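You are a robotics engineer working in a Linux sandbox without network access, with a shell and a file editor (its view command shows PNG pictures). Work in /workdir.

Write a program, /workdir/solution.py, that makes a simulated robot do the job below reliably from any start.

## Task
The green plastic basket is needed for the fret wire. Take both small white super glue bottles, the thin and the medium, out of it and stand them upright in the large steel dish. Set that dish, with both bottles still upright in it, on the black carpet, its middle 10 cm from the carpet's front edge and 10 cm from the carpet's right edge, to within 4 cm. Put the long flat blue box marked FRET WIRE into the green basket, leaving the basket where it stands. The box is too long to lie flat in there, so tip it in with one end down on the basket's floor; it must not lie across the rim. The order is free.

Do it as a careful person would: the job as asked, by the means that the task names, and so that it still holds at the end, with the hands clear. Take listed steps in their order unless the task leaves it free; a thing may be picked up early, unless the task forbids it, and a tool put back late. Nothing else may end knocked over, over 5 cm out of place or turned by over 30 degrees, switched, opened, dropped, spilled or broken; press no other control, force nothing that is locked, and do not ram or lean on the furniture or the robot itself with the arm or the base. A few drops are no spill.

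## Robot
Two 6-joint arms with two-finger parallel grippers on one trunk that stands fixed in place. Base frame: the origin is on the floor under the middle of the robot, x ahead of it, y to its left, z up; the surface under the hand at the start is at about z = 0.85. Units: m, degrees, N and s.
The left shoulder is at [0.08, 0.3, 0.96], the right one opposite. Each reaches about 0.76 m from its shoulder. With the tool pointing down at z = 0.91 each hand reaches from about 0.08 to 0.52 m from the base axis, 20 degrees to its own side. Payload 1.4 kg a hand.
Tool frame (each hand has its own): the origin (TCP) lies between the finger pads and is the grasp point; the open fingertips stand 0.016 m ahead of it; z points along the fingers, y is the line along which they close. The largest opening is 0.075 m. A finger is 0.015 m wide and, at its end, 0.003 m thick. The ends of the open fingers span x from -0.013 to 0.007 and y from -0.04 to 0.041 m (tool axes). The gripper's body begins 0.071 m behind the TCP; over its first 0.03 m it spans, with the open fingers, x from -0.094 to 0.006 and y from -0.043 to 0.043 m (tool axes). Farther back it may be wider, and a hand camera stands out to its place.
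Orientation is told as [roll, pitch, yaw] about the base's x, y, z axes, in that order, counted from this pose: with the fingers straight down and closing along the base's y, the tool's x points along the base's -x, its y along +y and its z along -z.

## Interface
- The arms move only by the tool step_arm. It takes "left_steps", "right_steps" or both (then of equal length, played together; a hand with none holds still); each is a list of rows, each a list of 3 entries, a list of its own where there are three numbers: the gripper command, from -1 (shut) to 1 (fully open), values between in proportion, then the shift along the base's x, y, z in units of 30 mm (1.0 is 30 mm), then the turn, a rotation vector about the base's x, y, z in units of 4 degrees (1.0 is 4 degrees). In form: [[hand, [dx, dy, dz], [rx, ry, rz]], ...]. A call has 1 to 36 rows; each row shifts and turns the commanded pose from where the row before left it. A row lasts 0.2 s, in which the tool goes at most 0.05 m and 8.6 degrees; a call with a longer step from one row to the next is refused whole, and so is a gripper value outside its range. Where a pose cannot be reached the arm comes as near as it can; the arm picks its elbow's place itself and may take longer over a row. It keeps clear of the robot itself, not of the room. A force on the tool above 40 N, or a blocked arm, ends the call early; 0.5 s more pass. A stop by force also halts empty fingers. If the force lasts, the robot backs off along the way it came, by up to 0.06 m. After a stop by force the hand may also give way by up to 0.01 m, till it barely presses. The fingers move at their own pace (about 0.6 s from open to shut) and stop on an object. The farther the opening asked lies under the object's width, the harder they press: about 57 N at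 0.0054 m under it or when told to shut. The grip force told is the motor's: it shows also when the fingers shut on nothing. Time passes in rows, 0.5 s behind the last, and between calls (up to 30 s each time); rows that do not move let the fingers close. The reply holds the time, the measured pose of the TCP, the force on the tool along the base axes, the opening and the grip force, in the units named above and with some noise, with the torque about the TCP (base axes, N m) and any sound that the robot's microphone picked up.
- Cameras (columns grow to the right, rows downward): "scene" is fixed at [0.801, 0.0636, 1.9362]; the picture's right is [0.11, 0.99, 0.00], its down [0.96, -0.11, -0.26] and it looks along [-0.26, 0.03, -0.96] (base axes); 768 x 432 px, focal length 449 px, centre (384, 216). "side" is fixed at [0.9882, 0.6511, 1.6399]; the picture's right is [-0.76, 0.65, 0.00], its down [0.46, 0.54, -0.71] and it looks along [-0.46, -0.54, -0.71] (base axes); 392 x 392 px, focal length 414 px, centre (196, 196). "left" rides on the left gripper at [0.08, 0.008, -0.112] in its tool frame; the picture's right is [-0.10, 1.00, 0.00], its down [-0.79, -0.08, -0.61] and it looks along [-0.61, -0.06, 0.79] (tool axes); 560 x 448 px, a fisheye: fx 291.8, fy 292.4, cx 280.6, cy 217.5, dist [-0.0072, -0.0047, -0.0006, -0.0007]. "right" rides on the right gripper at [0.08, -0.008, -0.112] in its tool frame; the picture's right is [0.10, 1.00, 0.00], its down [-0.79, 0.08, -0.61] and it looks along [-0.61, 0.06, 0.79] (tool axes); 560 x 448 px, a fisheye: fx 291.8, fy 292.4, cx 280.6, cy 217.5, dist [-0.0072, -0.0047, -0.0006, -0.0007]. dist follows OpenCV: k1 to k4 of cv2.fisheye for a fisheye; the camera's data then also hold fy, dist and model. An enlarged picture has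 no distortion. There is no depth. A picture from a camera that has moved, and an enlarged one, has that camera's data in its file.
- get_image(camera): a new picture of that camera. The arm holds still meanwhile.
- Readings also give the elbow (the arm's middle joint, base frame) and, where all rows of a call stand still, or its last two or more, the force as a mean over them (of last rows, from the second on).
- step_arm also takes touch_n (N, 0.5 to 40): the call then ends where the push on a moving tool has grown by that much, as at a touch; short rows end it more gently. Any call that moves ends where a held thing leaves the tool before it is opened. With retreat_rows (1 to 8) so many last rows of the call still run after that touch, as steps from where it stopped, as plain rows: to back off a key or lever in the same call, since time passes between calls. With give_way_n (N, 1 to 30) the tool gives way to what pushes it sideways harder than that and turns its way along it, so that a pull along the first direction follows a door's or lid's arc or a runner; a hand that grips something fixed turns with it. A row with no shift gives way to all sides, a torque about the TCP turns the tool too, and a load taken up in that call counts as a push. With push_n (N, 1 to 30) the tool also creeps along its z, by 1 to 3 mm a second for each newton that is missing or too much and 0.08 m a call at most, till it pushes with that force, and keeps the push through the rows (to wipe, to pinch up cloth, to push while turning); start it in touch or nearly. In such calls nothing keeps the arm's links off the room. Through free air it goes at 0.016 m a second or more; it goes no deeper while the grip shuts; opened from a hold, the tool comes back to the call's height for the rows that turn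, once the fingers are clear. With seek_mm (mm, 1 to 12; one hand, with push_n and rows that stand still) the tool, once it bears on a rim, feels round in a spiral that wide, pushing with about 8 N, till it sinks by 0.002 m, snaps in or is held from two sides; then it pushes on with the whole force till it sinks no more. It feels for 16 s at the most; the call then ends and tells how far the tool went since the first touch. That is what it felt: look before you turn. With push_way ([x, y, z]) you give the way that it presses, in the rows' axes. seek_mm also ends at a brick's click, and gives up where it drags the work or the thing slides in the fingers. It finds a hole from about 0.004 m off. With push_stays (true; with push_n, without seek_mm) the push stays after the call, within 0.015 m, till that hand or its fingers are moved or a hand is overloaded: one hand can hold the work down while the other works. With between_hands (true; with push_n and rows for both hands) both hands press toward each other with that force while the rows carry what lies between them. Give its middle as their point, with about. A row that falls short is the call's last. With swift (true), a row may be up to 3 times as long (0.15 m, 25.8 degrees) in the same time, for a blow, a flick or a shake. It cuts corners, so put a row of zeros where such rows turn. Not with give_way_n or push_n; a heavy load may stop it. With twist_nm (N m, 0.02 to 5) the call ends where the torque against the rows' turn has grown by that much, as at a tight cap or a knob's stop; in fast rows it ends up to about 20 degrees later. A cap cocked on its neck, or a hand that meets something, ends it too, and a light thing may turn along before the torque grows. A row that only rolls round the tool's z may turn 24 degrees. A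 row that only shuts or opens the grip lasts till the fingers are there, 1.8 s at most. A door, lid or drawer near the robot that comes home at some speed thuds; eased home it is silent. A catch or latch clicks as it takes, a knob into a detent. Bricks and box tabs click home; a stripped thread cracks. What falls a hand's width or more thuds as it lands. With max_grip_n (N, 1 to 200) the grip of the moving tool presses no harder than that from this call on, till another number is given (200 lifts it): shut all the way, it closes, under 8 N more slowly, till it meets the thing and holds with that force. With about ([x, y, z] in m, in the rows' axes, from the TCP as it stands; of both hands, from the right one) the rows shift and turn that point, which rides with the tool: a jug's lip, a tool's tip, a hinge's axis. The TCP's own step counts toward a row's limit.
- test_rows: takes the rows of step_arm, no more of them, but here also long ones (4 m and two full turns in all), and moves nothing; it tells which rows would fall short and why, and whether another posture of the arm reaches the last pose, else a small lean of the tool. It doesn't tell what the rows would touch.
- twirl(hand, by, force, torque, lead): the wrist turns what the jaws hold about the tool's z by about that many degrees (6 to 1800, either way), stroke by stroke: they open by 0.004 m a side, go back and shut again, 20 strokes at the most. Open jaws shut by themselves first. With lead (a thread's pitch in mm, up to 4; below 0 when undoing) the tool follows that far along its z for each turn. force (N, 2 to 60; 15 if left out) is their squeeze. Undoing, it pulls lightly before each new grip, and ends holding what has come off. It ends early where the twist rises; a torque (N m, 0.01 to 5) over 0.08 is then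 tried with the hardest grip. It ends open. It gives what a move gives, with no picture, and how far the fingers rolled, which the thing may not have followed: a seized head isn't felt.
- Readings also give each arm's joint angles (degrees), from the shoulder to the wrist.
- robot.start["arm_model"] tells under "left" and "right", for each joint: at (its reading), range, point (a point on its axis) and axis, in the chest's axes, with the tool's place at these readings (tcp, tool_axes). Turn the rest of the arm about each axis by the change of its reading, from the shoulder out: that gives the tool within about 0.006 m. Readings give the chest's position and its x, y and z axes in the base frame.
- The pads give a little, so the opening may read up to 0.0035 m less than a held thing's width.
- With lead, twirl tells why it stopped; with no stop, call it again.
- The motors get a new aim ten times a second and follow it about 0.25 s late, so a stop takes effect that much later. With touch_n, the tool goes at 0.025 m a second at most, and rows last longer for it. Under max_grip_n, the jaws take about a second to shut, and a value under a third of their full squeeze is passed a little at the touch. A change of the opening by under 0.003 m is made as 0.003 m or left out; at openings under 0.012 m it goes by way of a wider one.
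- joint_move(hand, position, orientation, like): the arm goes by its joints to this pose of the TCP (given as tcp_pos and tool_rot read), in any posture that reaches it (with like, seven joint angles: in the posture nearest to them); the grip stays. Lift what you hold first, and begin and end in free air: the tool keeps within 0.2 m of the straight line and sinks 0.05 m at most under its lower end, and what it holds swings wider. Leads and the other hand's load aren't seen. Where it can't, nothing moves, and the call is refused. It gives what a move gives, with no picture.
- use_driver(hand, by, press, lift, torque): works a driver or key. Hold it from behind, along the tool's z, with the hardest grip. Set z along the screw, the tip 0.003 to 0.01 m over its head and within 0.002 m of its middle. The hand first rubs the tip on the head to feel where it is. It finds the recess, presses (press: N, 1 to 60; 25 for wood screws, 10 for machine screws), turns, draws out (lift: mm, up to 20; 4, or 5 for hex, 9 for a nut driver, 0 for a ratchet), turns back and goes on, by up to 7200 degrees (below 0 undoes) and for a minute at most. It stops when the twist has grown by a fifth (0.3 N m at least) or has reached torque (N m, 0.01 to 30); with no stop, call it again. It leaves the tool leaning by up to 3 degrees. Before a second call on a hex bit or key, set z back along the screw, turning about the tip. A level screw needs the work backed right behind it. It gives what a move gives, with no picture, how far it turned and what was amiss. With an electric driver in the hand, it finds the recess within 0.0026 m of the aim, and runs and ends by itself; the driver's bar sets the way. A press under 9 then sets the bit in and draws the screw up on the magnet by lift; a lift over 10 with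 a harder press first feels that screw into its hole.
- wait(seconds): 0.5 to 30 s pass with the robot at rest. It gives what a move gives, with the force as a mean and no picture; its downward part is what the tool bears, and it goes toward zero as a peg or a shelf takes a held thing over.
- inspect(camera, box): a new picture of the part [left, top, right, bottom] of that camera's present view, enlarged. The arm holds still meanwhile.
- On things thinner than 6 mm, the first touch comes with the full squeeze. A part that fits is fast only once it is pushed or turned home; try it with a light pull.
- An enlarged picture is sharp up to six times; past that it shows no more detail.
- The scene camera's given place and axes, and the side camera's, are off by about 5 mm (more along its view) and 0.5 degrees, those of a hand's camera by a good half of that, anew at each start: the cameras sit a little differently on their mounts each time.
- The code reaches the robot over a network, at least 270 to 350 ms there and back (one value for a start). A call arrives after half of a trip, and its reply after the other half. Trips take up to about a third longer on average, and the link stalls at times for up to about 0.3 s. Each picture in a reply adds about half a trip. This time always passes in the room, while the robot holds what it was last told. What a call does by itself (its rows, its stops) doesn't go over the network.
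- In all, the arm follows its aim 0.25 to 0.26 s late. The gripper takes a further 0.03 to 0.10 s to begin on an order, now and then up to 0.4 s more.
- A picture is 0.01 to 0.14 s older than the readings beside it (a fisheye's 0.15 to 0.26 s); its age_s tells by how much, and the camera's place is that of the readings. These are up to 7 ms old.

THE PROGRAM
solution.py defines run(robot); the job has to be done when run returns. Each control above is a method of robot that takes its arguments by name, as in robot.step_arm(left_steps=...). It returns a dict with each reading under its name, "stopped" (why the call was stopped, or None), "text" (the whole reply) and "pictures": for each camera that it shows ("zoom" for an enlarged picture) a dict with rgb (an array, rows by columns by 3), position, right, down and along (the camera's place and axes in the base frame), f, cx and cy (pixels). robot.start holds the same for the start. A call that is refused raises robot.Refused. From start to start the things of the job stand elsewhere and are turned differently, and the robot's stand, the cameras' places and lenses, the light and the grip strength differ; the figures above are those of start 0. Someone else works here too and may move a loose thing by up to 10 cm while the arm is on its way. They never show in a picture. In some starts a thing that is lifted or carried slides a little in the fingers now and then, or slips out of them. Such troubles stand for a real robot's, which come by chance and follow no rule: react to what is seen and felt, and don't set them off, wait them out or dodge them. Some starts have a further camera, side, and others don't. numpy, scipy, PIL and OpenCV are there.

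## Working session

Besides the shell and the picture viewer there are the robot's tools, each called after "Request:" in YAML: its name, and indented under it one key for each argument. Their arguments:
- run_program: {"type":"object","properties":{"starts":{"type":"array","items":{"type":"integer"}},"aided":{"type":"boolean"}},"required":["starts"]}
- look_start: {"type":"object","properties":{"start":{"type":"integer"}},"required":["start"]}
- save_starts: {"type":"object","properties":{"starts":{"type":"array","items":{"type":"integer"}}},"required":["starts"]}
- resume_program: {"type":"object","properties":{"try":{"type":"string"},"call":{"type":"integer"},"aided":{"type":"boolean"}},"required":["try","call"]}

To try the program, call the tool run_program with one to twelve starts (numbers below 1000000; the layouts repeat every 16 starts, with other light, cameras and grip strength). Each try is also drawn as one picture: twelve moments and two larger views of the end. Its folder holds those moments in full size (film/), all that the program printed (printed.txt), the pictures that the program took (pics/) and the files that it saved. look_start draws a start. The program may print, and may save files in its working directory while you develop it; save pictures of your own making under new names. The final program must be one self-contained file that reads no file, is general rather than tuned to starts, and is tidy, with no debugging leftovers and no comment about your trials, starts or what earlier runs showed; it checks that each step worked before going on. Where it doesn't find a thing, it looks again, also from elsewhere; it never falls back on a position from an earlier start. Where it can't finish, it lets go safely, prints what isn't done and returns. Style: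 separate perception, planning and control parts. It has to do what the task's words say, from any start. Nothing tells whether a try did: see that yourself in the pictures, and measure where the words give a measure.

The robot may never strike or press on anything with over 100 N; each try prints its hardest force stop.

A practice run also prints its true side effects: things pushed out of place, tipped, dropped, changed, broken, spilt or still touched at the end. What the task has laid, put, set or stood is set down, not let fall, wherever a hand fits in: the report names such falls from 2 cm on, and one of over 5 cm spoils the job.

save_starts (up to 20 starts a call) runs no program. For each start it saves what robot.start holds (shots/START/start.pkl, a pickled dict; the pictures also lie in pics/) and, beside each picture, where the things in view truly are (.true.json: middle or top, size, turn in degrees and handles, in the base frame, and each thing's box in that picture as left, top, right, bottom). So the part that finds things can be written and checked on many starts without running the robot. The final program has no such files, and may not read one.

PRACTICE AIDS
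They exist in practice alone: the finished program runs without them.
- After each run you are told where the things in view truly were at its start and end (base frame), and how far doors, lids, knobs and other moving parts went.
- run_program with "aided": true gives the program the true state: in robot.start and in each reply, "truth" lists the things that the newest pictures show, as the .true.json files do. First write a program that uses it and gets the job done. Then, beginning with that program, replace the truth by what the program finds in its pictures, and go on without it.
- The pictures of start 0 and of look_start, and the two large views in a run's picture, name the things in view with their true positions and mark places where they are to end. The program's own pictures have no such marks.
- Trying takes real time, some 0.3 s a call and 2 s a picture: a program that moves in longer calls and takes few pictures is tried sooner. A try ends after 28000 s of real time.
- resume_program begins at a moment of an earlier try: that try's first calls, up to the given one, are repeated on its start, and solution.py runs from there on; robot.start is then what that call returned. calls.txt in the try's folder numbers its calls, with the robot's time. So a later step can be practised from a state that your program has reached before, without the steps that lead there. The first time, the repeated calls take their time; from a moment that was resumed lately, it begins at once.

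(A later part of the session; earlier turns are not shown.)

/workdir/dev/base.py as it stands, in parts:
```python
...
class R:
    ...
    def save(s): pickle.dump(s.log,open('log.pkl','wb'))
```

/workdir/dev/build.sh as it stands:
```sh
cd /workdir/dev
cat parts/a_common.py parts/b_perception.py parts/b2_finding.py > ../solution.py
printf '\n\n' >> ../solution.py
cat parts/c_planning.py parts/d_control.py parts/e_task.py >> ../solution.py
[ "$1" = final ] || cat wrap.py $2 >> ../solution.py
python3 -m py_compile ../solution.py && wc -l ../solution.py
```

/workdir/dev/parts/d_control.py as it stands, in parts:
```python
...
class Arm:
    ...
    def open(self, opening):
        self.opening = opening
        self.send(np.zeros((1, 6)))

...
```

```bash
cd /workdir && sh dev/build.sh final && cp solution.py dev/sol_053.py && rm -rf dev/parts_v14 && cp -r dev/parts dev/parts_v14 && diff dev/sol_047.py solution.py; awk 'length>120' solution.py | wc -l
```

```text
2142 ../solution.py
822a823,834
> def before_bench(view, carpet):
>     """The part of the map that lies beyond the bench's front edge, where a shaded floor may look like wood.
> 
>     That edge is the line, parallel to the carpet's, along which the lit wood ends most sharply.
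>     """
>     ahead, along = np.meshgrid(np.arange(0.06, 0.45, MAP_STEP), np.arange(-0.3, 0.6, 0.01), indexing="ij")
>     lines = carpet.pose.pos + vec(-ahead, along, -CARPET_THICKNESS) @ carpet.pose.rot.T
>     wood = view.sample(view.colour("wood") * view.rgb[..., 1], view.project(lines)).mean(1)
>     edge = ahead[ndimage.gaussian_filter1d(wood, 1.5, order=1).argmin(), 0]
>     return (carpet.pose.pos - BENCH_MAP) @ carpet.pose.rot[:, X] > edge
> 
> 
828a841
>     plain &= ~before_bench(view, carpet)
2022c2035,2038
<         """Set down a thing that may now hang lower in the fingers: where it was taken, the dish as soon as can be."""
---
>         """Set down a thing that may now hang lower in the fingers, where it was taken.
> 
>         The dish is set down as soon as can be, unless it is the setting down that has failed.
>         """
2027c2043,2045
<             arm.carry(tools[last_landing(self.room, plan.route[:here + 1]):here + 1][::-1])
---
>             sunk = arm.tool.pos[Z] < (plan.goal @ plan.grip).pos[Z] - 0.01
>             landing = 0 if sunk else last_landing(self.room, plan.route[:here + 1])
>             arm.carry(tools[landing:here + 1][::-1])
0
```

Request:
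run_program:
  starts: [290,300,301,302,303,304,305,306,307,308,309,310]
  aided: false

```text
start 290: the program ran to its end; ended at 551 s after 249 calls; force stops 0; side effects: none; picture: runs/053_start290/film.png
truly, at the start (base frame, m): thin super glue bottle middle [0.502, 0.019, 0.883], turned -90.0 degrees; parts dish top [0.521, -0.212, 0.864], turned 84.0 degrees; medium super glue bottle middle [0.502, -0.041, 0.883], turned -90.0 degrees; steel parts dish middle [0.521, -0.212, 0.871], turned 84.0 degrees; black bench carpet top [0.79, 0.25, 0.856], turned -90.0 degrees; fret wire box middle [0.428, 0.27, 0.857], turned 156.0 degrees; used battery box middle [0.502, -0.011, 0.885], turned -90.0 degrees; glue nozzle cap middle [0.502, -0.041, 0.938], turned -90.0 degrees; glue nozzle cap middle [0.502, 0.019, 0.94], turned -90.0 degrees
truly, at the end (base frame, m): thin super glue bottle middle [0.719, 0.155, 0.899], turned -45.0 degrees; parts dish top [0.725, 0.128, 0.87], turned 86.0 degrees; medium super glue bottle middle [0.742, 0.097, 0.899], turned 16.0 degrees; steel parts dish middle [0.725, 0.128, 0.877], turned 86.0 degrees; black bench carpet top [0.79, 0.25, 0.856], turned -90.0 degrees; fret wire box middle [0.505, -0.022, 0.899], turned 0.0 degrees; used battery box middle [0.502, -0.011, 0.885], turned -90.0 degrees
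truly, parts that move: soldering heat dial turns from -120 (shut) to 120 (open) degrees: -0 at the start, -0 to -0 on the way, -0 at the end; multimeter dial turns from 0 (shut) to 180 (open) degrees: 0 at the start, 0 to 0 on the way, 0 at the end
Setback: the left arm stopped in row 15 (left hand): the held thing left the tool; the commanded pose is now the measured one.
Setback: the left arm stopped in row 4 (left hand): the held thing left the tool; the commanded pose is now the measured one.
The job is done.

start 300: the program ran to its end; ended at 543 s after 241 calls; force stops 0; side effects: none; picture: runs/053_start300/film.png
truly, at the start (base frame, m): thin super glue bottle middle [0.502, -0.021, 0.883], turned -90.0 degrees; parts dish top [0.532, -0.298, 0.864], turned -40.0 degrees; medium super glue bottle middle [0.502, -0.081, 0.883], turned -90.0 degrees; steel parts dish middle [0.532, -0.298, 0.871], turned -40.0 degrees; black bench carpet top [0.79, 0.3, 0.856], turned -90.0 degrees; fret wire box middle [0.475, 0.324, 0.857], turned 171.0 degrees; used battery box middle [0.502, -0.051, 0.885], turned -90.0 degrees; glue nozzle cap middle [0.502, -0.081, 0.938], turned -90.0 degrees; glue nozzle cap middle [0.502, -0.021, 0.94], turned -90.0 degrees
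truly, at the end (base frame, m): thin super glue bottle middle [0.721, 0.202, 0.899], turned 115.0 degrees; parts dish top [0.734, 0.184, 0.87], turned -56.0 degrees; medium super glue bottle middle [0.765, 0.181, 0.899], turned 129.0 degrees; steel parts dish middle [0.734, 0.184, 0.877], turned -56.0 degrees; black bench carpet top [0.79, 0.3, 0.856], turned -90.0 degrees; fret wire box middle [0.523, -0.052, 0.908], turned -90.0 degrees; used battery box middle [0.503, -0.051, 0.885], turned -90.0 degrees
truly, parts that move: multimeter dial turns from 0 (shut) to 180 (open) degrees: 0 at the start, 0 to 0 on the way, 0 at the end
Setback: the box has slid in the fingers.
The job is done.

start 301: the program ran to its end; ended at 319 s after 151 calls; force stops 0; side effects: none; picture: runs/053_start301/film.png
truly, at the start (base frame, m): thin super glue bottle middle [0.502, 0.064, 0.883], turned -90.0 degrees; parts dish top [0.526, -0.225, 0.864], turned -166.0 degrees; medium super glue bottle middle [0.502, 0.004, 0.883], turned -90.0 degrees; steel parts dish middle [0.526, -0.225, 0.871], turned -166.0 degrees; black bench carpet top [0.79, 0.15, 0.856], turned -90.0 degrees; fret wire box middle [0.553, 0.217, 0.857], turned -140.0 degrees; used battery box middle [0.502, 0.034, 0.885], turned -90.0 degrees; glue nozzle cap middle [0.502, 0.064, 0.94], turned -90.0 degrees; glue nozzle cap middle [0.502, 0.004, 0.938], turned -90.0 degrees
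truly, at the end (base frame, m): thin super glue bottle middle [0.703, 0.003, 0.899], turned 146.0 degrees; parts dish top [0.711, 0.027, 0.87], turned -167.0 degrees; medium super glue bottle middle [0.726, 0.056, 0.899], turned 161.0 degrees; steel parts dish middle [0.711, 0.027, 0.877], turned -167.0 degrees; black bench carpet top [0.79, 0.15, 0.856], turned -90.0 degrees; fret wire box middle [0.507, 0.02, 0.899], turned 179.0 degrees; used battery box middle [0.505, 0.032, 0.885], turned -91.0 degrees
truly, parts that move: multimeter dial turns from 0 (shut) to 180 (open) degrees: 0 at the start, 0 to 0 on the way, 0 at the end
Setback: the right arm stopped in row 2 (right hand): the arm was blocked; the commanded pose is now the measured one.
The job is done.

start 302: the program ran to its end; ended at 466 s after 202 calls; force stops 0; side effects: none; picture: runs/053_start302/film.png
truly, at the start (base frame, m): thin super glue bottle middle [0.502, -0.077, 0.883], turned -90.0 degrees; parts dish top [0.536, -0.38, 0.864], turned 81.0 degrees; medium super glue bottle middle [0.502, -0.137, 0.883], turned -90.0 degrees; steel parts dish middle [0.536, -0.38, 0.871], turned 81.0 degrees; black bench carpet top [0.79, 0.3, 0.856], turned -90.0 degrees; fret wire box middle [0.453, 0.235, 0.857], turned 128.0 degrees; used battery box middle [0.502, -0.107, 0.885], turned -90.0 degrees; glue nozzle cap middle [0.502, -0.137, 0.938], turned -90.0 degrees; glue nozzle cap middle [0.502, -0.077, 0.94], turned -90.0 degrees
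truly, at the end (base frame, m): thin super glue bottle middle [0.72, 0.213, 0.899], turned -151.0 degrees; parts dish top [0.73, 0.182, 0.87], turned 86.0 degrees; medium super glue bottle middle [0.739, 0.159, 0.899], turned -33.0 degrees; steel parts dish middle [0.73, 0.182, 0.877], turned 86.0 degrees; black bench carpet top [0.79, 0.3, 0.856], turned -90.0 degrees; fret wire box middle [0.523, -0.11, 0.908], turned 90.0 degrees; used battery box middle [0.502, -0.107, 0.885], turned -90.0 degrees
truly, parts that move: multimeter dial turns from 0 (shut) to 180 (open) degrees: 0 at the start, 0 to 0 on the way, 0 at the end
The job is done.

start 303: the program ran to its end; ended at 747 s after 338 calls; force stops 0; side effects: none; picture: runs/053_start303/film.png
truly, at the start (base frame, m): thin super glue bottle middle [0.502, -0.007, 0.883], turned -90.0 degrees; parts dish top [0.57, -0.24, 0.864], turned 162.0 degrees; medium super glue bottle middle [0.502, -0.067, 0.883], turned -90.0 degrees; steel parts dish middle [0.57, -0.24, 0.871], turned 162.0 degrees; black bench carpet top [0.79, 0.3, 0.856], turned -90.0 degrees; fret wire box middle [0.448, 0.27, 0.857], turned -122.0 degrees; used battery box middle [0.502, -0.037, 0.885], turned -90.0 degrees; glue nozzle cap middle [0.502, -0.067, 0.938], turned -90.0 degrees; glue nozzle cap middle [0.502, -0.007, 0.94], turned -90.0 degrees
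truly, at the end (base frame, m): thin super glue bottle middle [0.724, 0.168, 0.899], turned 116.0 degrees; parts dish top [0.723, 0.192, 0.87], turned -153.0 degrees; medium super glue bottle middle [0.708, 0.227, 0.899], turned -129.0 degrees; steel parts dish middle [0.723, 0.192, 0.877], turned -153.0 degrees; black bench carpet top [0.79, 0.3, 0.856], turned -90.0 degrees; fret wire box middle [0.523, -0.039, 0.908], turned -90.0 degrees; used battery box middle [0.503, -0.037, 0.885], turned -90.0 degrees
truly, parts that move: multimeter dial turns from 0 (shut) to 180 (open) degrees: 0 at the start, 0 to 0 on the way, 0 at the end
The job is done.

start 304: the program ran to its end; ended at 415 s after 190 calls; force stops 0; side effects: none; picture: runs/053_start304/film.png
truly, at the start (base frame, m): thin super glue bottle middle [0.502, 0.14, 0.883], turned -90.0 degrees; parts dish top [0.523, -0.156, 0.864], turned 4.0 degrees; medium super glue bottle middle [0.502, 0.08, 0.883], turned -90.0 degrees; steel parts dish middle [0.523, -0.156, 0.871], turned 4.0 degrees; black bench carpet top [0.79, 0.3, 0.856], turned -90.0 degrees; fret wire box middle [0.486, 0.401, 0.857], turned 96.0 degrees; used battery box middle [0.502, 0.11, 0.885], turned -90.0 degrees; glue nozzle cap middle [0.502, 0.14, 0.94], turned -90.0 degrees; glue nozzle cap middle [0.502, 0.08, 0.938], turned -90.0 degrees
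truly, at the end (base frame, m): thin super glue bottle middle [0.755, 0.158, 0.899], turned -36.0 degrees; parts dish top [0.735, 0.181, 0.87], turned 22.0 degrees; medium super glue bottle middle [0.723, 0.207, 0.899], turned -58.0 degrees; steel parts dish middle [0.735, 0.181, 0.877], turned 22.0 degrees; black bench carpet top [0.79, 0.3, 0.856], turned -90.0 degrees; fret wire box middle [0.501, 0.099, 0.899], turned 0.0 degrees; used battery box middle [0.502, 0.11, 0.885], turned -90.0 degrees
truly, parts that move: multimeter dial turns from 0 (shut) to 180 (open) degrees: 0 at the start, 0 to 0 on the way, 0 at the end
The job is done.

start 305: the program ran to its end; ended at 421 s after 188 calls; force stops 0; side effects: none; picture: runs/053_start305/film.png
truly, at the start (base frame, m): thin super glue bottle middle [0.502, -0.008, 0.883], turned -90.0 degrees; parts dish top [0.565, -0.23, 0.864], turned -26.0 degrees; medium super glue bottle middle [0.502, -0.068, 0.883], turned -90.0 degrees; steel parts dish middle [0.565, -0.23, 0.871], turned -26.0 degrees; black bench carpet top [0.79, 0.3, 0.856], turned -90.0 degrees; fret wire box middle [0.467, 0.331, 0.857], turned 121.0 degrees; used battery box middle [0.502, -0.038, 0.885], turned -90.0 degrees; glue nozzle cap middle [0.502, -0.068, 0.938], turned -90.0 degrees; glue nozzle cap middle [0.502, -0.008, 0.94], turned -90.0 degrees
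truly, at the end (base frame, m): thin super glue bottle middle [0.713, 0.17, 0.899], turned 163.0 degrees; parts dish top [0.731, 0.185, 0.87], turned -47.0 degrees; medium super glue bottle middle [0.76, 0.181, 0.899], turned -165.0 degrees; steel parts dish middle [0.731, 0.185, 0.877], turned -47.0 degrees; black bench carpet top [0.79, 0.3, 0.856], turned -90.0 degrees; fret wire box middle [0.503, -0.049, 0.899], turned 0.0 degrees; used battery box middle [0.502, -0.038, 0.885], turned -90.0 degrees
truly, parts that move: multimeter dial turns from 0 (shut) to 180 (open) degrees: 0 at the start, 0 to 0 on the way, 0 at the end
The job is done.

start 306: the program ran to its end; ended at 1658 s after 676 calls; force stops 0; side effects: none; picture: runs/053_start306/film.png
truly, at the start (base frame, m): thin super glue bottle middle [0.502, 0.019, 0.883], turned -90.0 degrees; parts dish top [0.521, -0.212, 0.864], turned 84.0 degrees; medium super glue bottle middle [0.502, -0.041, 0.883], turned -90.0 degrees; steel parts dish middle [0.521, -0.212, 0.871], turned 84.0 degrees; black bench carpet top [0.79, 0.25, 0.856], turned -90.0 degrees; fret wire box middle [0.428, 0.27, 0.857], turned 156.0 degrees; used battery box middle [0.502, -0.011, 0.885], turned -90.0 degrees; glue nozzle cap middle [0.502, -0.041, 0.938], turned -90.0 degrees; glue nozzle cap middle [0.502, 0.019, 0.94], turned -90.0 degrees
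truly, at the end (base frame, m): thin super glue bottle middle [0.745, 0.108, 0.899], turned -23.0 degrees; parts dish top [0.733, 0.132, 0.87], turned 72.0 degrees; medium super glue bottle middle [0.718, 0.149, 0.899], turned -114.0 degrees; steel parts dish middle [0.733, 0.132, 0.877], turned 72.0 degrees; black bench carpet top [0.79, 0.25, 0.856], turned -90.0 degrees; fret wire box middle [0.544, 0.001, 0.908], turned 78.0 degrees; used battery box middle [0.525, 0.01, 0.885], turned -102.0 degrees
truly, parts that move: multimeter dial turns from 0 (shut) to 180 (open) degrees: 0 at the start, 0 to 0 on the way, 0 at the end
Setback: the left arm stopped in row 7 (left hand): the held thing left the tool; the commanded pose is now the measured one.
Setback: the fingers missed the bottle.
Setback: the fingers missed the bottle.
Setback: the fingers missed the bottle.
Setback: the fingers missed the bottle.
Setback: the fingers missed the bottle.
Setback: the fingers missed the bottle.
Setback: the fingers missed the bottle.
Setback: the fingers missed the bottle.
Setback: the fingers missed the bottle.
Setback: the fingers missed the bottle.
Setback: the fingers missed the bottle.
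Setback: the fingers missed the bottle.
Setback: the fingers missed the bottle.
Setback: the fingers missed the bottle.
Setback: the fingers missed the bottle.
Setback: the left arm is held back.
Setback: the fingers missed the bottle.
Setback: the fingers missed the bottle.
Setback: the left arm stopped in row 5 (left hand): the held thing left the tool; the commanded pose is now the measured one.
Setback: the bottle is not where it was seen.
The job is done.

start 307: the program ran to its end; ended at 391 s after 185 calls; force stops 0; side effects: none; picture: runs/053_start307/film.png
truly, at the start (base frame, m): thin super glue bottle middle [0.452, 0.127, 0.883], turned -90.0 degrees; parts dish top [0.492, -0.186, 0.864], turned 12.0 degrees; medium super glue bottle middle [0.452, 0.067, 0.883], turned -90.0 degrees; steel parts dish middle [0.492, -0.186, 0.871], turned 12.0 degrees; black bench carpet top [0.74, 0.25, 0.856], turned -90.0 degrees; fret wire box middle [0.472, 0.317, 0.857], turned -165.0 degrees; used battery box middle [0.452, 0.097, 0.885], turned -90.0 degrees; glue nozzle cap middle [0.452, 0.127, 0.94], turned -90.0 degrees; glue nozzle cap middle [0.452, 0.067, 0.938], turned -90.0 degrees
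truly, at the end (base frame, m): thin super glue bottle middle [0.677, 0.16, 0.899], turned -86.0 degrees; parts dish top [0.681, 0.132, 0.87], turned 12.0 degrees; medium super glue bottle middle [0.666, 0.106, 0.899], turned -14.0 degrees; steel parts dish middle [0.681, 0.132, 0.877], turned 12.0 degrees; black bench carpet top [0.74, 0.25, 0.856], turned -90.0 degrees; fret wire box middle [0.452, 0.086, 0.899], turned 0.0 degrees; used battery box middle [0.452, 0.097, 0.885], turned -90.0 degrees
The job is done.

start 308: the program ran to its end; ended at 397 s after 187 calls; force stops 0; side effects: none; picture: runs/053_start308/film.png
truly, at the start (base frame, m): thin super glue bottle middle [0.452, 0.117, 0.883], turned -90.0 degrees; parts dish top [0.488, -0.188, 0.864], turned -38.0 degrees; medium super glue bottle middle [0.452, 0.057, 0.883], turned -90.0 degrees; steel parts dish middle [0.488, -0.188, 0.871], turned -38.0 degrees; black bench carpet top [0.74, 0.35, 0.856], turned -90.0 degrees; fret wire box middle [0.459, 0.398, 0.857], turned 169.0 degrees; used battery box middle [0.452, 0.087, 0.885], turned -90.0 degrees; glue nozzle cap middle [0.452, 0.117, 0.94], turned -90.0 degrees; glue nozzle cap middle [0.452, 0.057, 0.938], turned -90.0 degrees
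truly, at the end (base frame, m): thin super glue bottle middle [0.703, 0.255, 0.899], turned -98.0 degrees; parts dish top [0.689, 0.236, 0.87], turned -43.0 degrees; medium super glue bottle middle [0.68, 0.207, 0.899], turned -24.0 degrees; steel parts dish middle [0.689, 0.236, 0.877], turned -43.0 degrees; black bench carpet top [0.74, 0.35, 0.856], turned -90.0 degrees; fret wire box middle [0.452, 0.076, 0.899], turned 0.0 degrees; used battery box middle [0.452, 0.087, 0.885], turned -90.0 degrees
truly, parts that move: multimeter dial turns from 0 (shut) to 180 (open) degrees: 0 at the start, 0 to 0 on the way, 0 at the end
The job is done.

start 309: the program ran to its end; ended at 298 s after 145 calls; force stops 0; side effects: none; picture: runs/053_start309/film.png
truly, at the start (base frame, m): thin super glue bottle middle [0.452, 0.186, 0.883], turned -90.0 degrees; parts dish top [0.468, -0.002, 0.864], turned 175.0 degrees; medium super glue bottle middle [0.452, 0.126, 0.883], turned -90.0 degrees; steel parts dish middle [0.468, -0.002, 0.871], turned 175.0 degrees; black bench carpet top [0.74, 0.35, 0.856], turned -90.0 degrees; fret wire box middle [0.35, 0.52, 0.857], turned -172.0 degrees; used battery box middle [0.452, 0.156, 0.885], turned -90.0 degrees; glue nozzle cap middle [0.452, 0.186, 0.94], turned -90.0 degrees; glue nozzle cap middle [0.452, 0.126, 0.938], turned -90.0 degrees
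truly, at the end (base frame, m): thin super glue bottle middle [0.683, 0.257, 0.899], turned -57.0 degrees; parts dish top [0.686, 0.228, 0.87], turned 175.0 degrees; medium super glue bottle middle [0.687, 0.196, 0.899], turned -10.0 degrees; steel parts dish middle [0.686, 0.228, 0.877], turned 175.0 degrees; black bench carpet top [0.74, 0.35, 0.856], turned -90.0 degrees; fret wire box middle [0.452, 0.145, 0.899], turned 0.0 degrees; used battery box middle [0.452, 0.156, 0.885], turned -90.0 degrees
truly, parts that move: multimeter dial turns from 0 (shut) to 180 (open) degrees: 0 at the start, 0 to 0 on the way, 0 at the end
The job is done.

start 310: the program ran to its end; ended at 384 s after 181 calls; force stops 0; side effects: none; picture: runs/053_start310/film.png
truly, at the start (base frame, m): thin super glue bottle middle [0.452, 0.12, 0.883], turned -90.0 degrees; parts dish top [0.489, -0.209, 0.864], turned -40.0 degrees; medium super glue bottle middle [0.452, 0.06, 0.883], turned -90.0 degrees; steel parts dish middle [0.489, -0.209, 0.871], turned -40.0 degrees; black bench carpet top [0.74, 0.3, 0.856], turned -90.0 degrees; fret wire box middle [0.386, 0.456, 0.857], turned -16.0 degrees; used battery box middle [0.452, 0.09, 0.885], turned -90.0 degrees; glue nozzle cap middle [0.452, 0.12, 0.94], turned -90.0 degrees; glue nozzle cap middle [0.452, 0.06, 0.938], turned -90.0 degrees
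truly, at the end (base frame, m): thin super glue bottle middle [0.675, 0.212, 0.899], turned -69.0 degrees; parts dish top [0.678, 0.187, 0.87], turned -28.0 degrees; medium super glue bottle middle [0.684, 0.16, 0.899], turned -5.0 degrees; steel parts dish middle [0.678, 0.187, 0.877], turned -28.0 degrees; black bench carpet top [0.74, 0.3, 0.856], turned -90.0 degrees; fret wire box middle [0.452, 0.08, 0.899], turned 180.0 degrees; used battery box middle [0.452, 0.091, 0.885], turned -90.0 degrees
truly, parts that move: multimeter dial turns from 0 (shut) to 180 (open) degrees: 0 at the start, 0 to 0 on the way, 0 at the end
The job is done.
```

View /workdir/runs/053_start306/film.png

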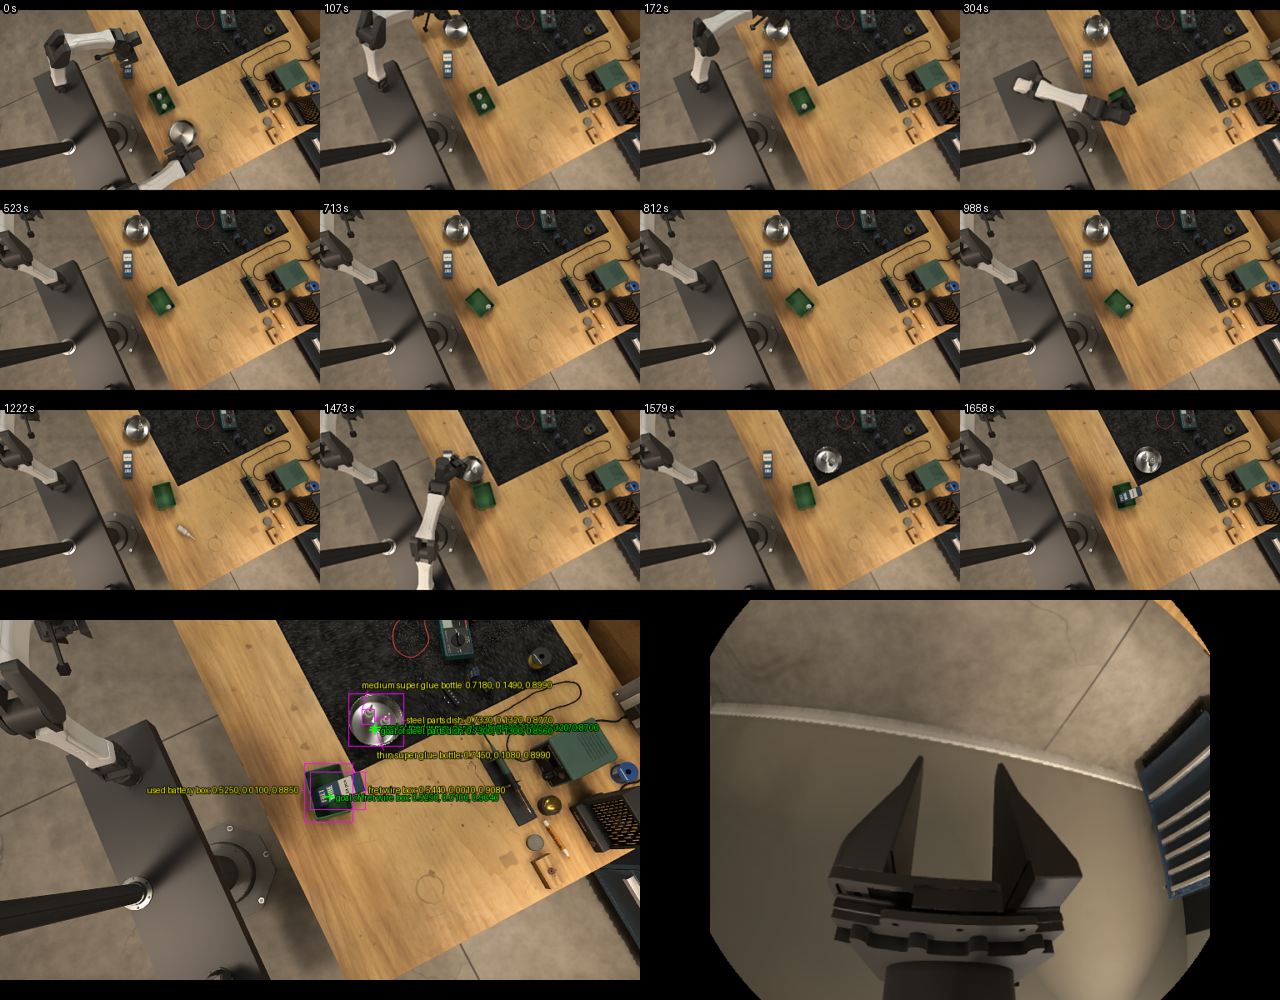

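```bash
cd /workdir && ls runs/053_start306/pics | grep png | tr '\n' ' ' | sed 's/.png//g' | cut -c1-3500; echo; awk '{printf "%s:%s ", $1, substr($4,1,1)}' runs/053_start306/calls.txt | cut -c1-2500
```

```text
000_left 000_right 000_scene 000_side 006_scene 007_zoom 008_zoom 009_zoom 015_left 018_left 059_scene 060_zoom 061_zoom 062_zoom 067_left 069_left 081_left 098_scene 099_zoom 100_zoom 101_zoom 106_left 108_left 120_scene 121_zoom 122_zoom 123_zoom 128_left 131_left 142_scene 143_zoom 144_zoom 145_zoom 150_left 152_left 162_scene 163_zoom 164_zoom 165_zoom 169_left 173_left 186_scene 187_zoom 188_zoom 189_zoom 193_right 198_right 207_scene 208_zoom 209_zoom 210_zoom 214_right 216_right 226_scene 227_zoom 228_zoom 229_zoom 233_right 235_right 244_scene 245_zoom 246_zoom 247_zoom 251_right 254_right 264_scene 265_zoom 266_zoom 267_zoom 271_right 273_right 282_scene 283_zoom 284_zoom 285_zoom 289_left 294_left 306_scene 307_zoom 308_zoom 309_zoom 313_left 315_left 325_scene 326_zoom 327_zoom 328_zoom 332_left 337_left 347_scene 348_zoom 349_zoom 350_zoom 354_left 357_left 366_scene 367_zoom 368_zoom 369_zoom 373_left 375_left 385_scene 386_zoom 387_zoom 388_zoom 392_left 395_left 404_scene 405_zoom 406_zoom 407_zoom 411_right 413_right 421_scene 422_zoom 423_zoom 424_zoom 428_left 431_left 436_scene 437_zoom 438_zoom 439_zoom 443_left 446_left 455_scene 456_zoom 457_zoom 458_zoom 462_left 465_left 476_scene 477_zoom 478_zoom 479_zoom 483_right 486_right 505_scene 506_zoom 507_zoom 508_zoom 509_zoom 510_zoom 511_zoom 512_zoom 513_zoom 514_zoom 518_left 523_left 536_scene 537_zoom 538_zoom 539_zoom 540_zoom 541_zoom 542_zoom 543_zoom 544_zoom 545_zoom 548_left 550_left 579_scene 580_zoom 581_zoom 582_zoom 583_zoom 584_zoom 585_zoom 586_zoom 587_zoom 588_zoom 592_right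 594_right 599_scene 600_zoom 601_zoom 602_zoom 603_zoom 604_zoom 605_zoom 606_zoom 607_zoom 608_zoom 611_right 613_right 615_right 625_right 640_scene 641_zoom 642_zoom 643_zoom 646_left 649_left 681_scene 682_zoom 683_zoom 684_zoom 688_left 691_left 694_left 706_left 707_left 721_scene 722_zoom 723_zoom 724_zoom 

1:s 2:s 3:s 4:s 5:g 6:i 7:i 8:i 9:s 10:s 11:s 12:g 13:s 14:g 15:s 16:s 17:s 18:s 19:s 20:s 21:s 22:s 23:s 24:s 25:s 26:s 27:s 28:s 29:s 30:s 31:s 32:s 33:s 34:s 35:s 36:s 37:s 38:s 39:s 40:s 41:s 42:s 43:s 44:s 45:g 46:i 47:i 48:i 49:s 50:s 51:s 52:g 53:s 54:g 55:s 56:s 57:s 58:s 59:s 60:s 61:s 62:s 63:s 64:g 65:s 66:s 67:s 68:s 69:s 70:s 71:s 72:s 73:s 74:s 75:s 76:s 77:s 78:g 79:i 80:i 81:i 82:s 83:s 84:s 85:g 86:s 87:g 88:s 89:s 90:s 91:s 92:s 93:s 94:s 95:s 96:s 97:g 98:i 99:i 100:i 101:s 102:s 103:s 104:g 105:s 106:s 107:g 108:s 109:s 110:s 111:s 112:s 113:s 114:s 115:s 116:g 117:i 118:i 119:i 120:s 121:s 122:s 123:g 124:s 125:g 126:s 127:s 128:s 129:s 130:s 131:s 132:s 133:s 134:g 135:i 136:i 137:i 138:s 139:s 140:s 141:g 142:s 143:s 144:g 145:s 146:s 147:s 148:s 149:s 150:s 151:s 152:s 153:s 154:s 155:s 156:g 157:i 158:i 159:i 160:s 161:s 162:s 163:g 164:s 165:s 166:s 167:g 168:s 169:s 170:s 171:s 172:s 173:s 174:s 175:g 176:i 177:i 178:i 179:s 180:s 181:s 182:g 183:s 184:g 185:s 186:s 187:s 188:s 189:s 190:s 191:s 192:s 193:g 194:i 195:i 196:i 197:s 198:s 199:s 200:g 201:s 202:g 203:s 204:s 205:s 206:s 207:s 208:s 209:s 210:g 211:i 212:i 213:i 214:s 215:s 216:s 217:g 218:s 219:s 220:g 221:s 222:s 223:s 224:s 225:s 226:s 227:s 228:s 229:g 230:i 231:i 232:i 233:s 234:s 235:s 236:g 237:s 238:g 239:s 240:s 241:s 242:s 243:s 244:s 245:s 246:g 247:i 248:i 249:i 250:s 251:s 252:s 253:g 254:s 255:s 256:s 257:s 258:g 259:s 260:s 261:s 262:s 263:s 264:s 265:s 266:s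 267:s 268:s 269:g 270:i 271:i 272:i 273:s 274:s 275:s 276:g 277:s 278:g 279:s 280:s 281:s 282:s 283:s 284:s 285:s 286:s 287:g 288:i 289:i 290:i 291:s 292:s 293:s 294:g 295:s 296:s 297:s 298:s 299:g 300:s 301:s 302:s 303:s 304:s 305:s 306:s 307:s 308:g 309:i 310:i 311:i 312:s 313:s 314:s 315:g 316:s 317:s 318:g 319:s 320:s 321:s 322:s 323:s 324:s 325:s 326:g 327:i 328:i 329:i 330:s 331:s 332:s 333:g 334:s 335:g 336:s 337:s 338:s 339:s 340:s 341:s 342:s 343:s 344:g 345:i 346:i 347:i 348:s 349:s 350:s 351:g 352:s 353:s 354:g 355:s 356:s 357:s 358:s 359:s 360:s 361:s 362:g 363:i 364:i 365:i 366:s 367:s 368:s 369:g 370:s 371:g 372:s 373:s 374:s 375:s 376:s 377:s 378:s 379:g 380:i 381:i 382:i 383:s 384:s 385:s 386:g 387:s 388:s 389:g 390:s 391:s 392:s 393:s 394:g 395:i 396:i 397:i 398:s 399:s 400:s 401:g 402:s 403:s 404:g 405:s 406:s 407:s 408:s 409:s 410:s 411:s 412:s 413:g 414:i 415:i 416:i 417:s 418:s 419:s 420:g 421:s 422:s 423:g 424:s 425:s 426:s 427:s 428:s 429:s 430:s 431:s 432:s 433:s 434:g 435:
```

```bash
cd /workdir && python -c "
from PIL import Image, ImageDraw
fs='099_zoom 106_left 108_left 121_zoom 128_left 131_left 143_zoom 150_left 152_left 163_zoom 187_zoom 198_right 208_zoom 227_zoom 265_zoom 307_zoom 348_zoom 405_zoom 456_zoom 477_zoom'.split()
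M=Image.new('RGB',(5*320,4*300))
for i,f in enumerate(fs):
    im=Image.open(f'runs/053_start306/pics/{f}.png').convert('RGB')
    if 'zoom' not in f: im=im.crop((140,90,420,352))
    im=im.resize((320,300)); ImageDraw.Draw(im).text((4,4),f,fill=(255,255,0)); M.paste(im,((i%5)*320,(i//5)*300))
M.save('/tmp/m306.png')
"
```

```text
(no output)
```

View /tmp/m306.png

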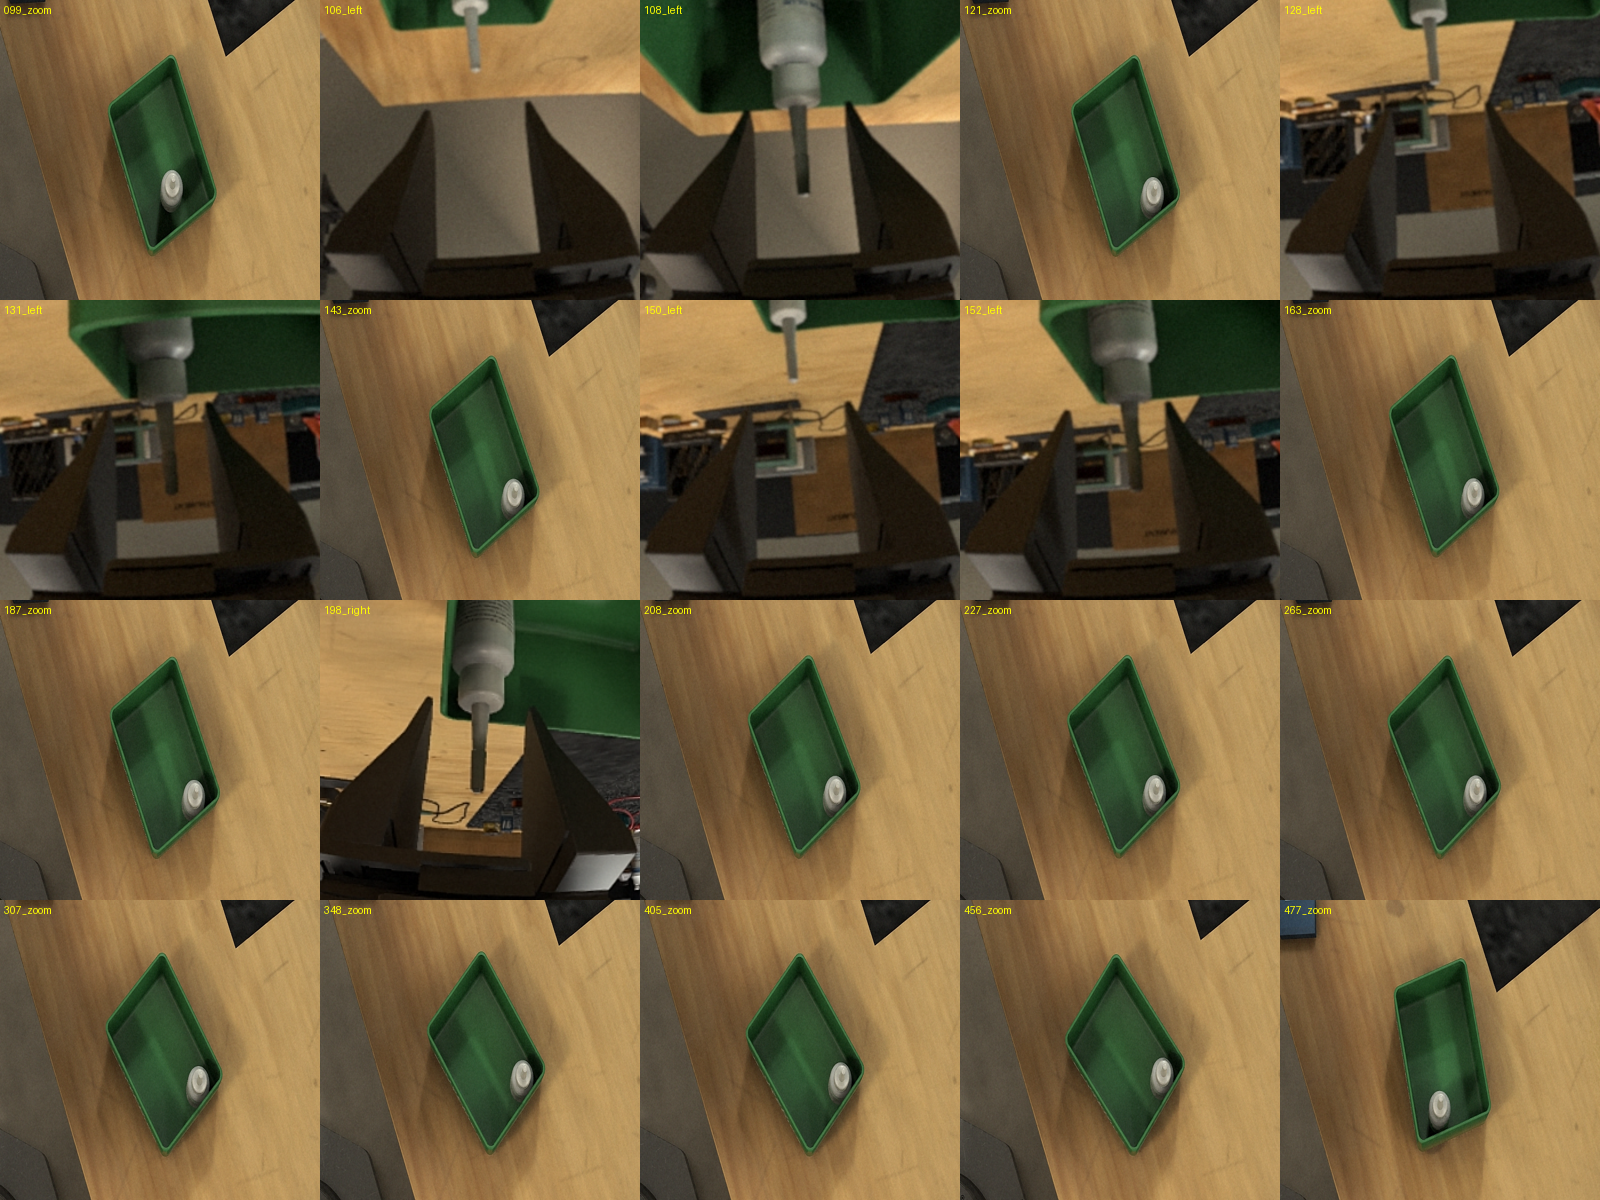

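```bash
cd /workdir && cat dev/x_res.py; cat > dev/x_tmp.py <<'EOF'

MOST_STEPS = 3
EOF
cat dev/x_res.py >> dev/x_tmp.py; grep -n "class Bottle" -B3 -A32 dev/parts/a_common.py; grep -n "class Basket" -A32 dev/parts/a_common.py;  grep -n "class Hand" -A50 dev/parts/a_common.py; grep -n "def clearance" -A22 dev/parts/a_common.py; sed -n 90,102p runs/053_start306/calls.txt
```

```text
# resume hook: start pictures and arm model from the saved start
_run2 = run
class _Resumed:
    def __init__(s, robot):
        st = pickle.load(open('/workdir/shots/%d/start.pkl' % RES_START, 'rb'))
        s.start = {**st, **robot.start, 'pictures': st['pictures']}; s.r = robot
    def __getattr__(s, n): return getattr(s.r, n)
def run(robot): _run2(_Resumed(robot))
196-        return np.minimum(both(across, z - self.HEIGHT), both(radius - self.FOOT_RADIUS, z - self.FLOOR))
197-
198-
199:class Bottle(Thing):
200-    NAME = "bottle"
201-    LENGTH, HEIGHT = 0.028, 0.112
202-    STAGES = ((0.014, 0.0, 0.059), (0.0095, 0.059, 0.075), (0.004, 0.075, 0.112))
203-    BALLS = np.vstack([balls(ring(0.011, 0.003, 8), 0.003),
204-                       balls(vec(0, 0, [0.014, 0.03, 0.046]), 0.014),
205-                       balls(vec(0, 0, [0.066, 0.083, 0.096, 0.108]), [0.0095, 0.005, 0.004, 0.004])])
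206-
207-    @property
208-    def upright(self):
209-        return self.pose.rot[Z, Z] > np.cos(10 * DEG)
210-
211-    @property
212-    def middle(self):
213-        return self.pose.pos + 0.03 * self.pose.rot[:, Z]
214-
215-    def stands_in(self, vessel):
216-        return self.upright and vessel.encloses(self.pose.pos)
217-
218-    def local_distance(self, x, y, z):
219-        radius = np.hypot(x, y)
220-        return np.min([both(radius - r, np.maximum(low - z, z - high)) for r, low, high in self.STAGES], 0)
221-
222-
223-class Box(Thing):
224-    NAME = "box"
225-    LENGTH, WIDTH, HEIGHT = 0.16, 0.05, 0.014
226-    BALLS = balls(vec(*grid(np.linspace(-0.077, 0.077, 12), [-0.022, 0, 0.022], [0.003, 0.011])), 0.003)
227-
228-    @property
229-    def flat(self):
230-        return self.pose.rot[Z, Z] > np.cos(4 * DEG)
231-
162:class Basket(Thing):
163-    NAME = "basket"
164-    LENGTH, WIDTH, HEIGHT, WALL, FLOOR = 0.13, 0.10, 0.07, 0.003, 0.004
165-
166-    def encloses(self, points):
167-        """Whether points lie within the rim, as seen from above."""
168-        local = (points - self.pose.pos) @ self.pose.rot
169-        return (abs(local[..., X]) < self.LENGTH / 2) & (abs(local[..., Y]) < self.WIDTH / 2)
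170-
171-    def local_distance(self, x, y, z):
172-        outside = both(abs(x) - self.LENGTH / 2, abs(y) - self.WIDTH / 2)
173-        wall = both(abs(outside + self.WALL / 2) - self.WALL / 2, z - self.HEIGHT)
174-        return np.minimum(wall, both(outside, z - self.FLOOR))
175-
176-
177-class Dish(Thing):
178-    NAME = "dish"
179-    RIM_RADIUS, FOOT_RADIUS, HEIGHT, WALL, FLOOR = 0.074, 0.064, 0.042, 0.005, 0.014
180-    LENGTH = 2 * FOOT_RADIUS
181-    BALLS = np.vstack([balls(ring(RIM_RADIUS - 0.004, HEIGHT - 0.004, 28), 0.004),
182-                       balls(ring(FOOT_RADIUS - 0.004, 0.004, 20), 0.004)])
183-
184-    @classmethod
185-    def wall_radius(cls, z):
186-        """Radius of the middle of the flared wall."""
187-        return cls.FOOT_RADIUS + (cls.RIM_RADIUS - cls.FOOT_RADIUS) * z / cls.HEIGHT - cls.WALL / 2
188-
189-    def encloses(self, points):
190-        """Whether points lie within the rim, as seen from above."""
191-        return length(points[..., :2] - self.xy) < self.RIM_RADIUS - 0.002
192-
193-    def local_distance(self, x, y, z):
194-        radius = np.hypot(x, y)
320:class Hand:
321-    """The gripper's shape in the tool frame; its body is the palm, the wrist, the camera's stalk and the camera."""
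322-
323-    TIP = 0.016
324-    FRONT_EDGE = 0.007
325-    BODY = np.vstack([balls(vec(*grid(np.linspace(-0.082, -0.006, 5), np.linspace(-0.033, 0.033, 5), [-0.083])), 0.014),
326-                      balls(vec(-0.044, 0, [-0.115, -0.145, -0.175, -0.21]), 0.04),
327-                      balls(vec(np.linspace(0.0, 0.07, 6), 0, np.linspace(-0.135, -0.126, 6)), 0.016),
328-                      balls(vec([0.088], 0, -0.122), 0.029)])
329-    BODY_CORNERS = vec(*grid([-0.09, 0.006], [-0.045, 0.045], [-0.071, -0.12]))
330-
331-    @staticmethod
332-    def back_edge(from_tip):
333-        return -0.003 - 0.63 * from_tip - 12 * np.maximum(from_tip - 0.06, 0) ** 2
334-
335-    @staticmethod
336-    def thickness(from_tip):
337-        return 0.003 + 0.18 * from_tip
338-
339-    @classmethod
340-    def fingers(cls, opening):
341-        rows = []
342-        for from_tip in (0.0015, 0.008, 0.016, 0.026, 0.037, 0.05, 0.065, 0.082, 0.098):
343-            radius = cls.thickness(from_tip) / 2
344-            back, front = cls.back_edge(from_tip) + radius, cls.FRONT_EDGE - radius
345-            x = np.linspace(back, front, int((front - back) / 0.016) + 2)
346-            for side in (-1, 1):
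347-                rows.append(balls(vec(x, side * (opening / 2 + radius), cls.TIP - from_tip), radius))
348-        return np.vstack(rows)
349-
350-    @classmethod
351-    def shape(cls, opening):
352-        return np.vstack([cls.fingers(opening), cls.BODY])
353-
354-
308:    def clearance(self, poses, shape, ground=True):
309-        """Least gap between a shape of balls at each pose and the things and the ground."""
310-        points = poses.place(shape[:, :3])
311-        gap = np.full(points.shape[:-1], 1.0)
312-        if ground:
313-            gap = points[..., Z] - (self.carpet.ground(points) if self.carpet else BENCH_Z)
314-        for thing in self.things:
315-            near = (abs(points - thing.pose.pos) < 0.16).all(-1)
316-            gap[near] = np.minimum(gap[near], thing.distance(points[near]))
317-        return (gap - shape[:, 3]).min(-1)
318-
319-
320-class Hand:
321-    """The gripper's shape in the tool frame; its body is the palm, the wrist, the camera's stalk and the camera."""
322-
323-    TIP = 0.016
324-    FRONT_EDGE = 0.007
325-    BODY = np.vstack([balls(vec(*grid(np.linspace(-0.082, -0.006, 5), np.linspace(-0.033, 0.033, 5), [-0.083])), 0.014),
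326-                      balls(vec(-0.044, 0, [-0.115, -0.145, -0.175, -0.21]), 0.04),
327-                      balls(vec(np.linspace(0.0, 0.07, 6), 0, np.linspace(-0.135, -0.126, 6)), 0.016),
328-                      balls(vec([0.088], 0, -0.122), 0.029)])
329-    BODY_CORNERS = vec(*grid([-0.09, 0.006], [-0.045, 0.045], [-0.071, -0.12]))
330-
90 218.0 s step_arm
91 220.2 s step_arm
92 223.7 s step_arm
93 225.5 s step_arm
94 227.4 s step_arm
95 230.3 s step_arm
96 238.3 s step_arm
97 238.7 s get_image
98 239.2 s inspect
99 240.4 s inspect
100 241.0 s inspect
101 245.0 s step_arm
102 253.1 s step_arm
```

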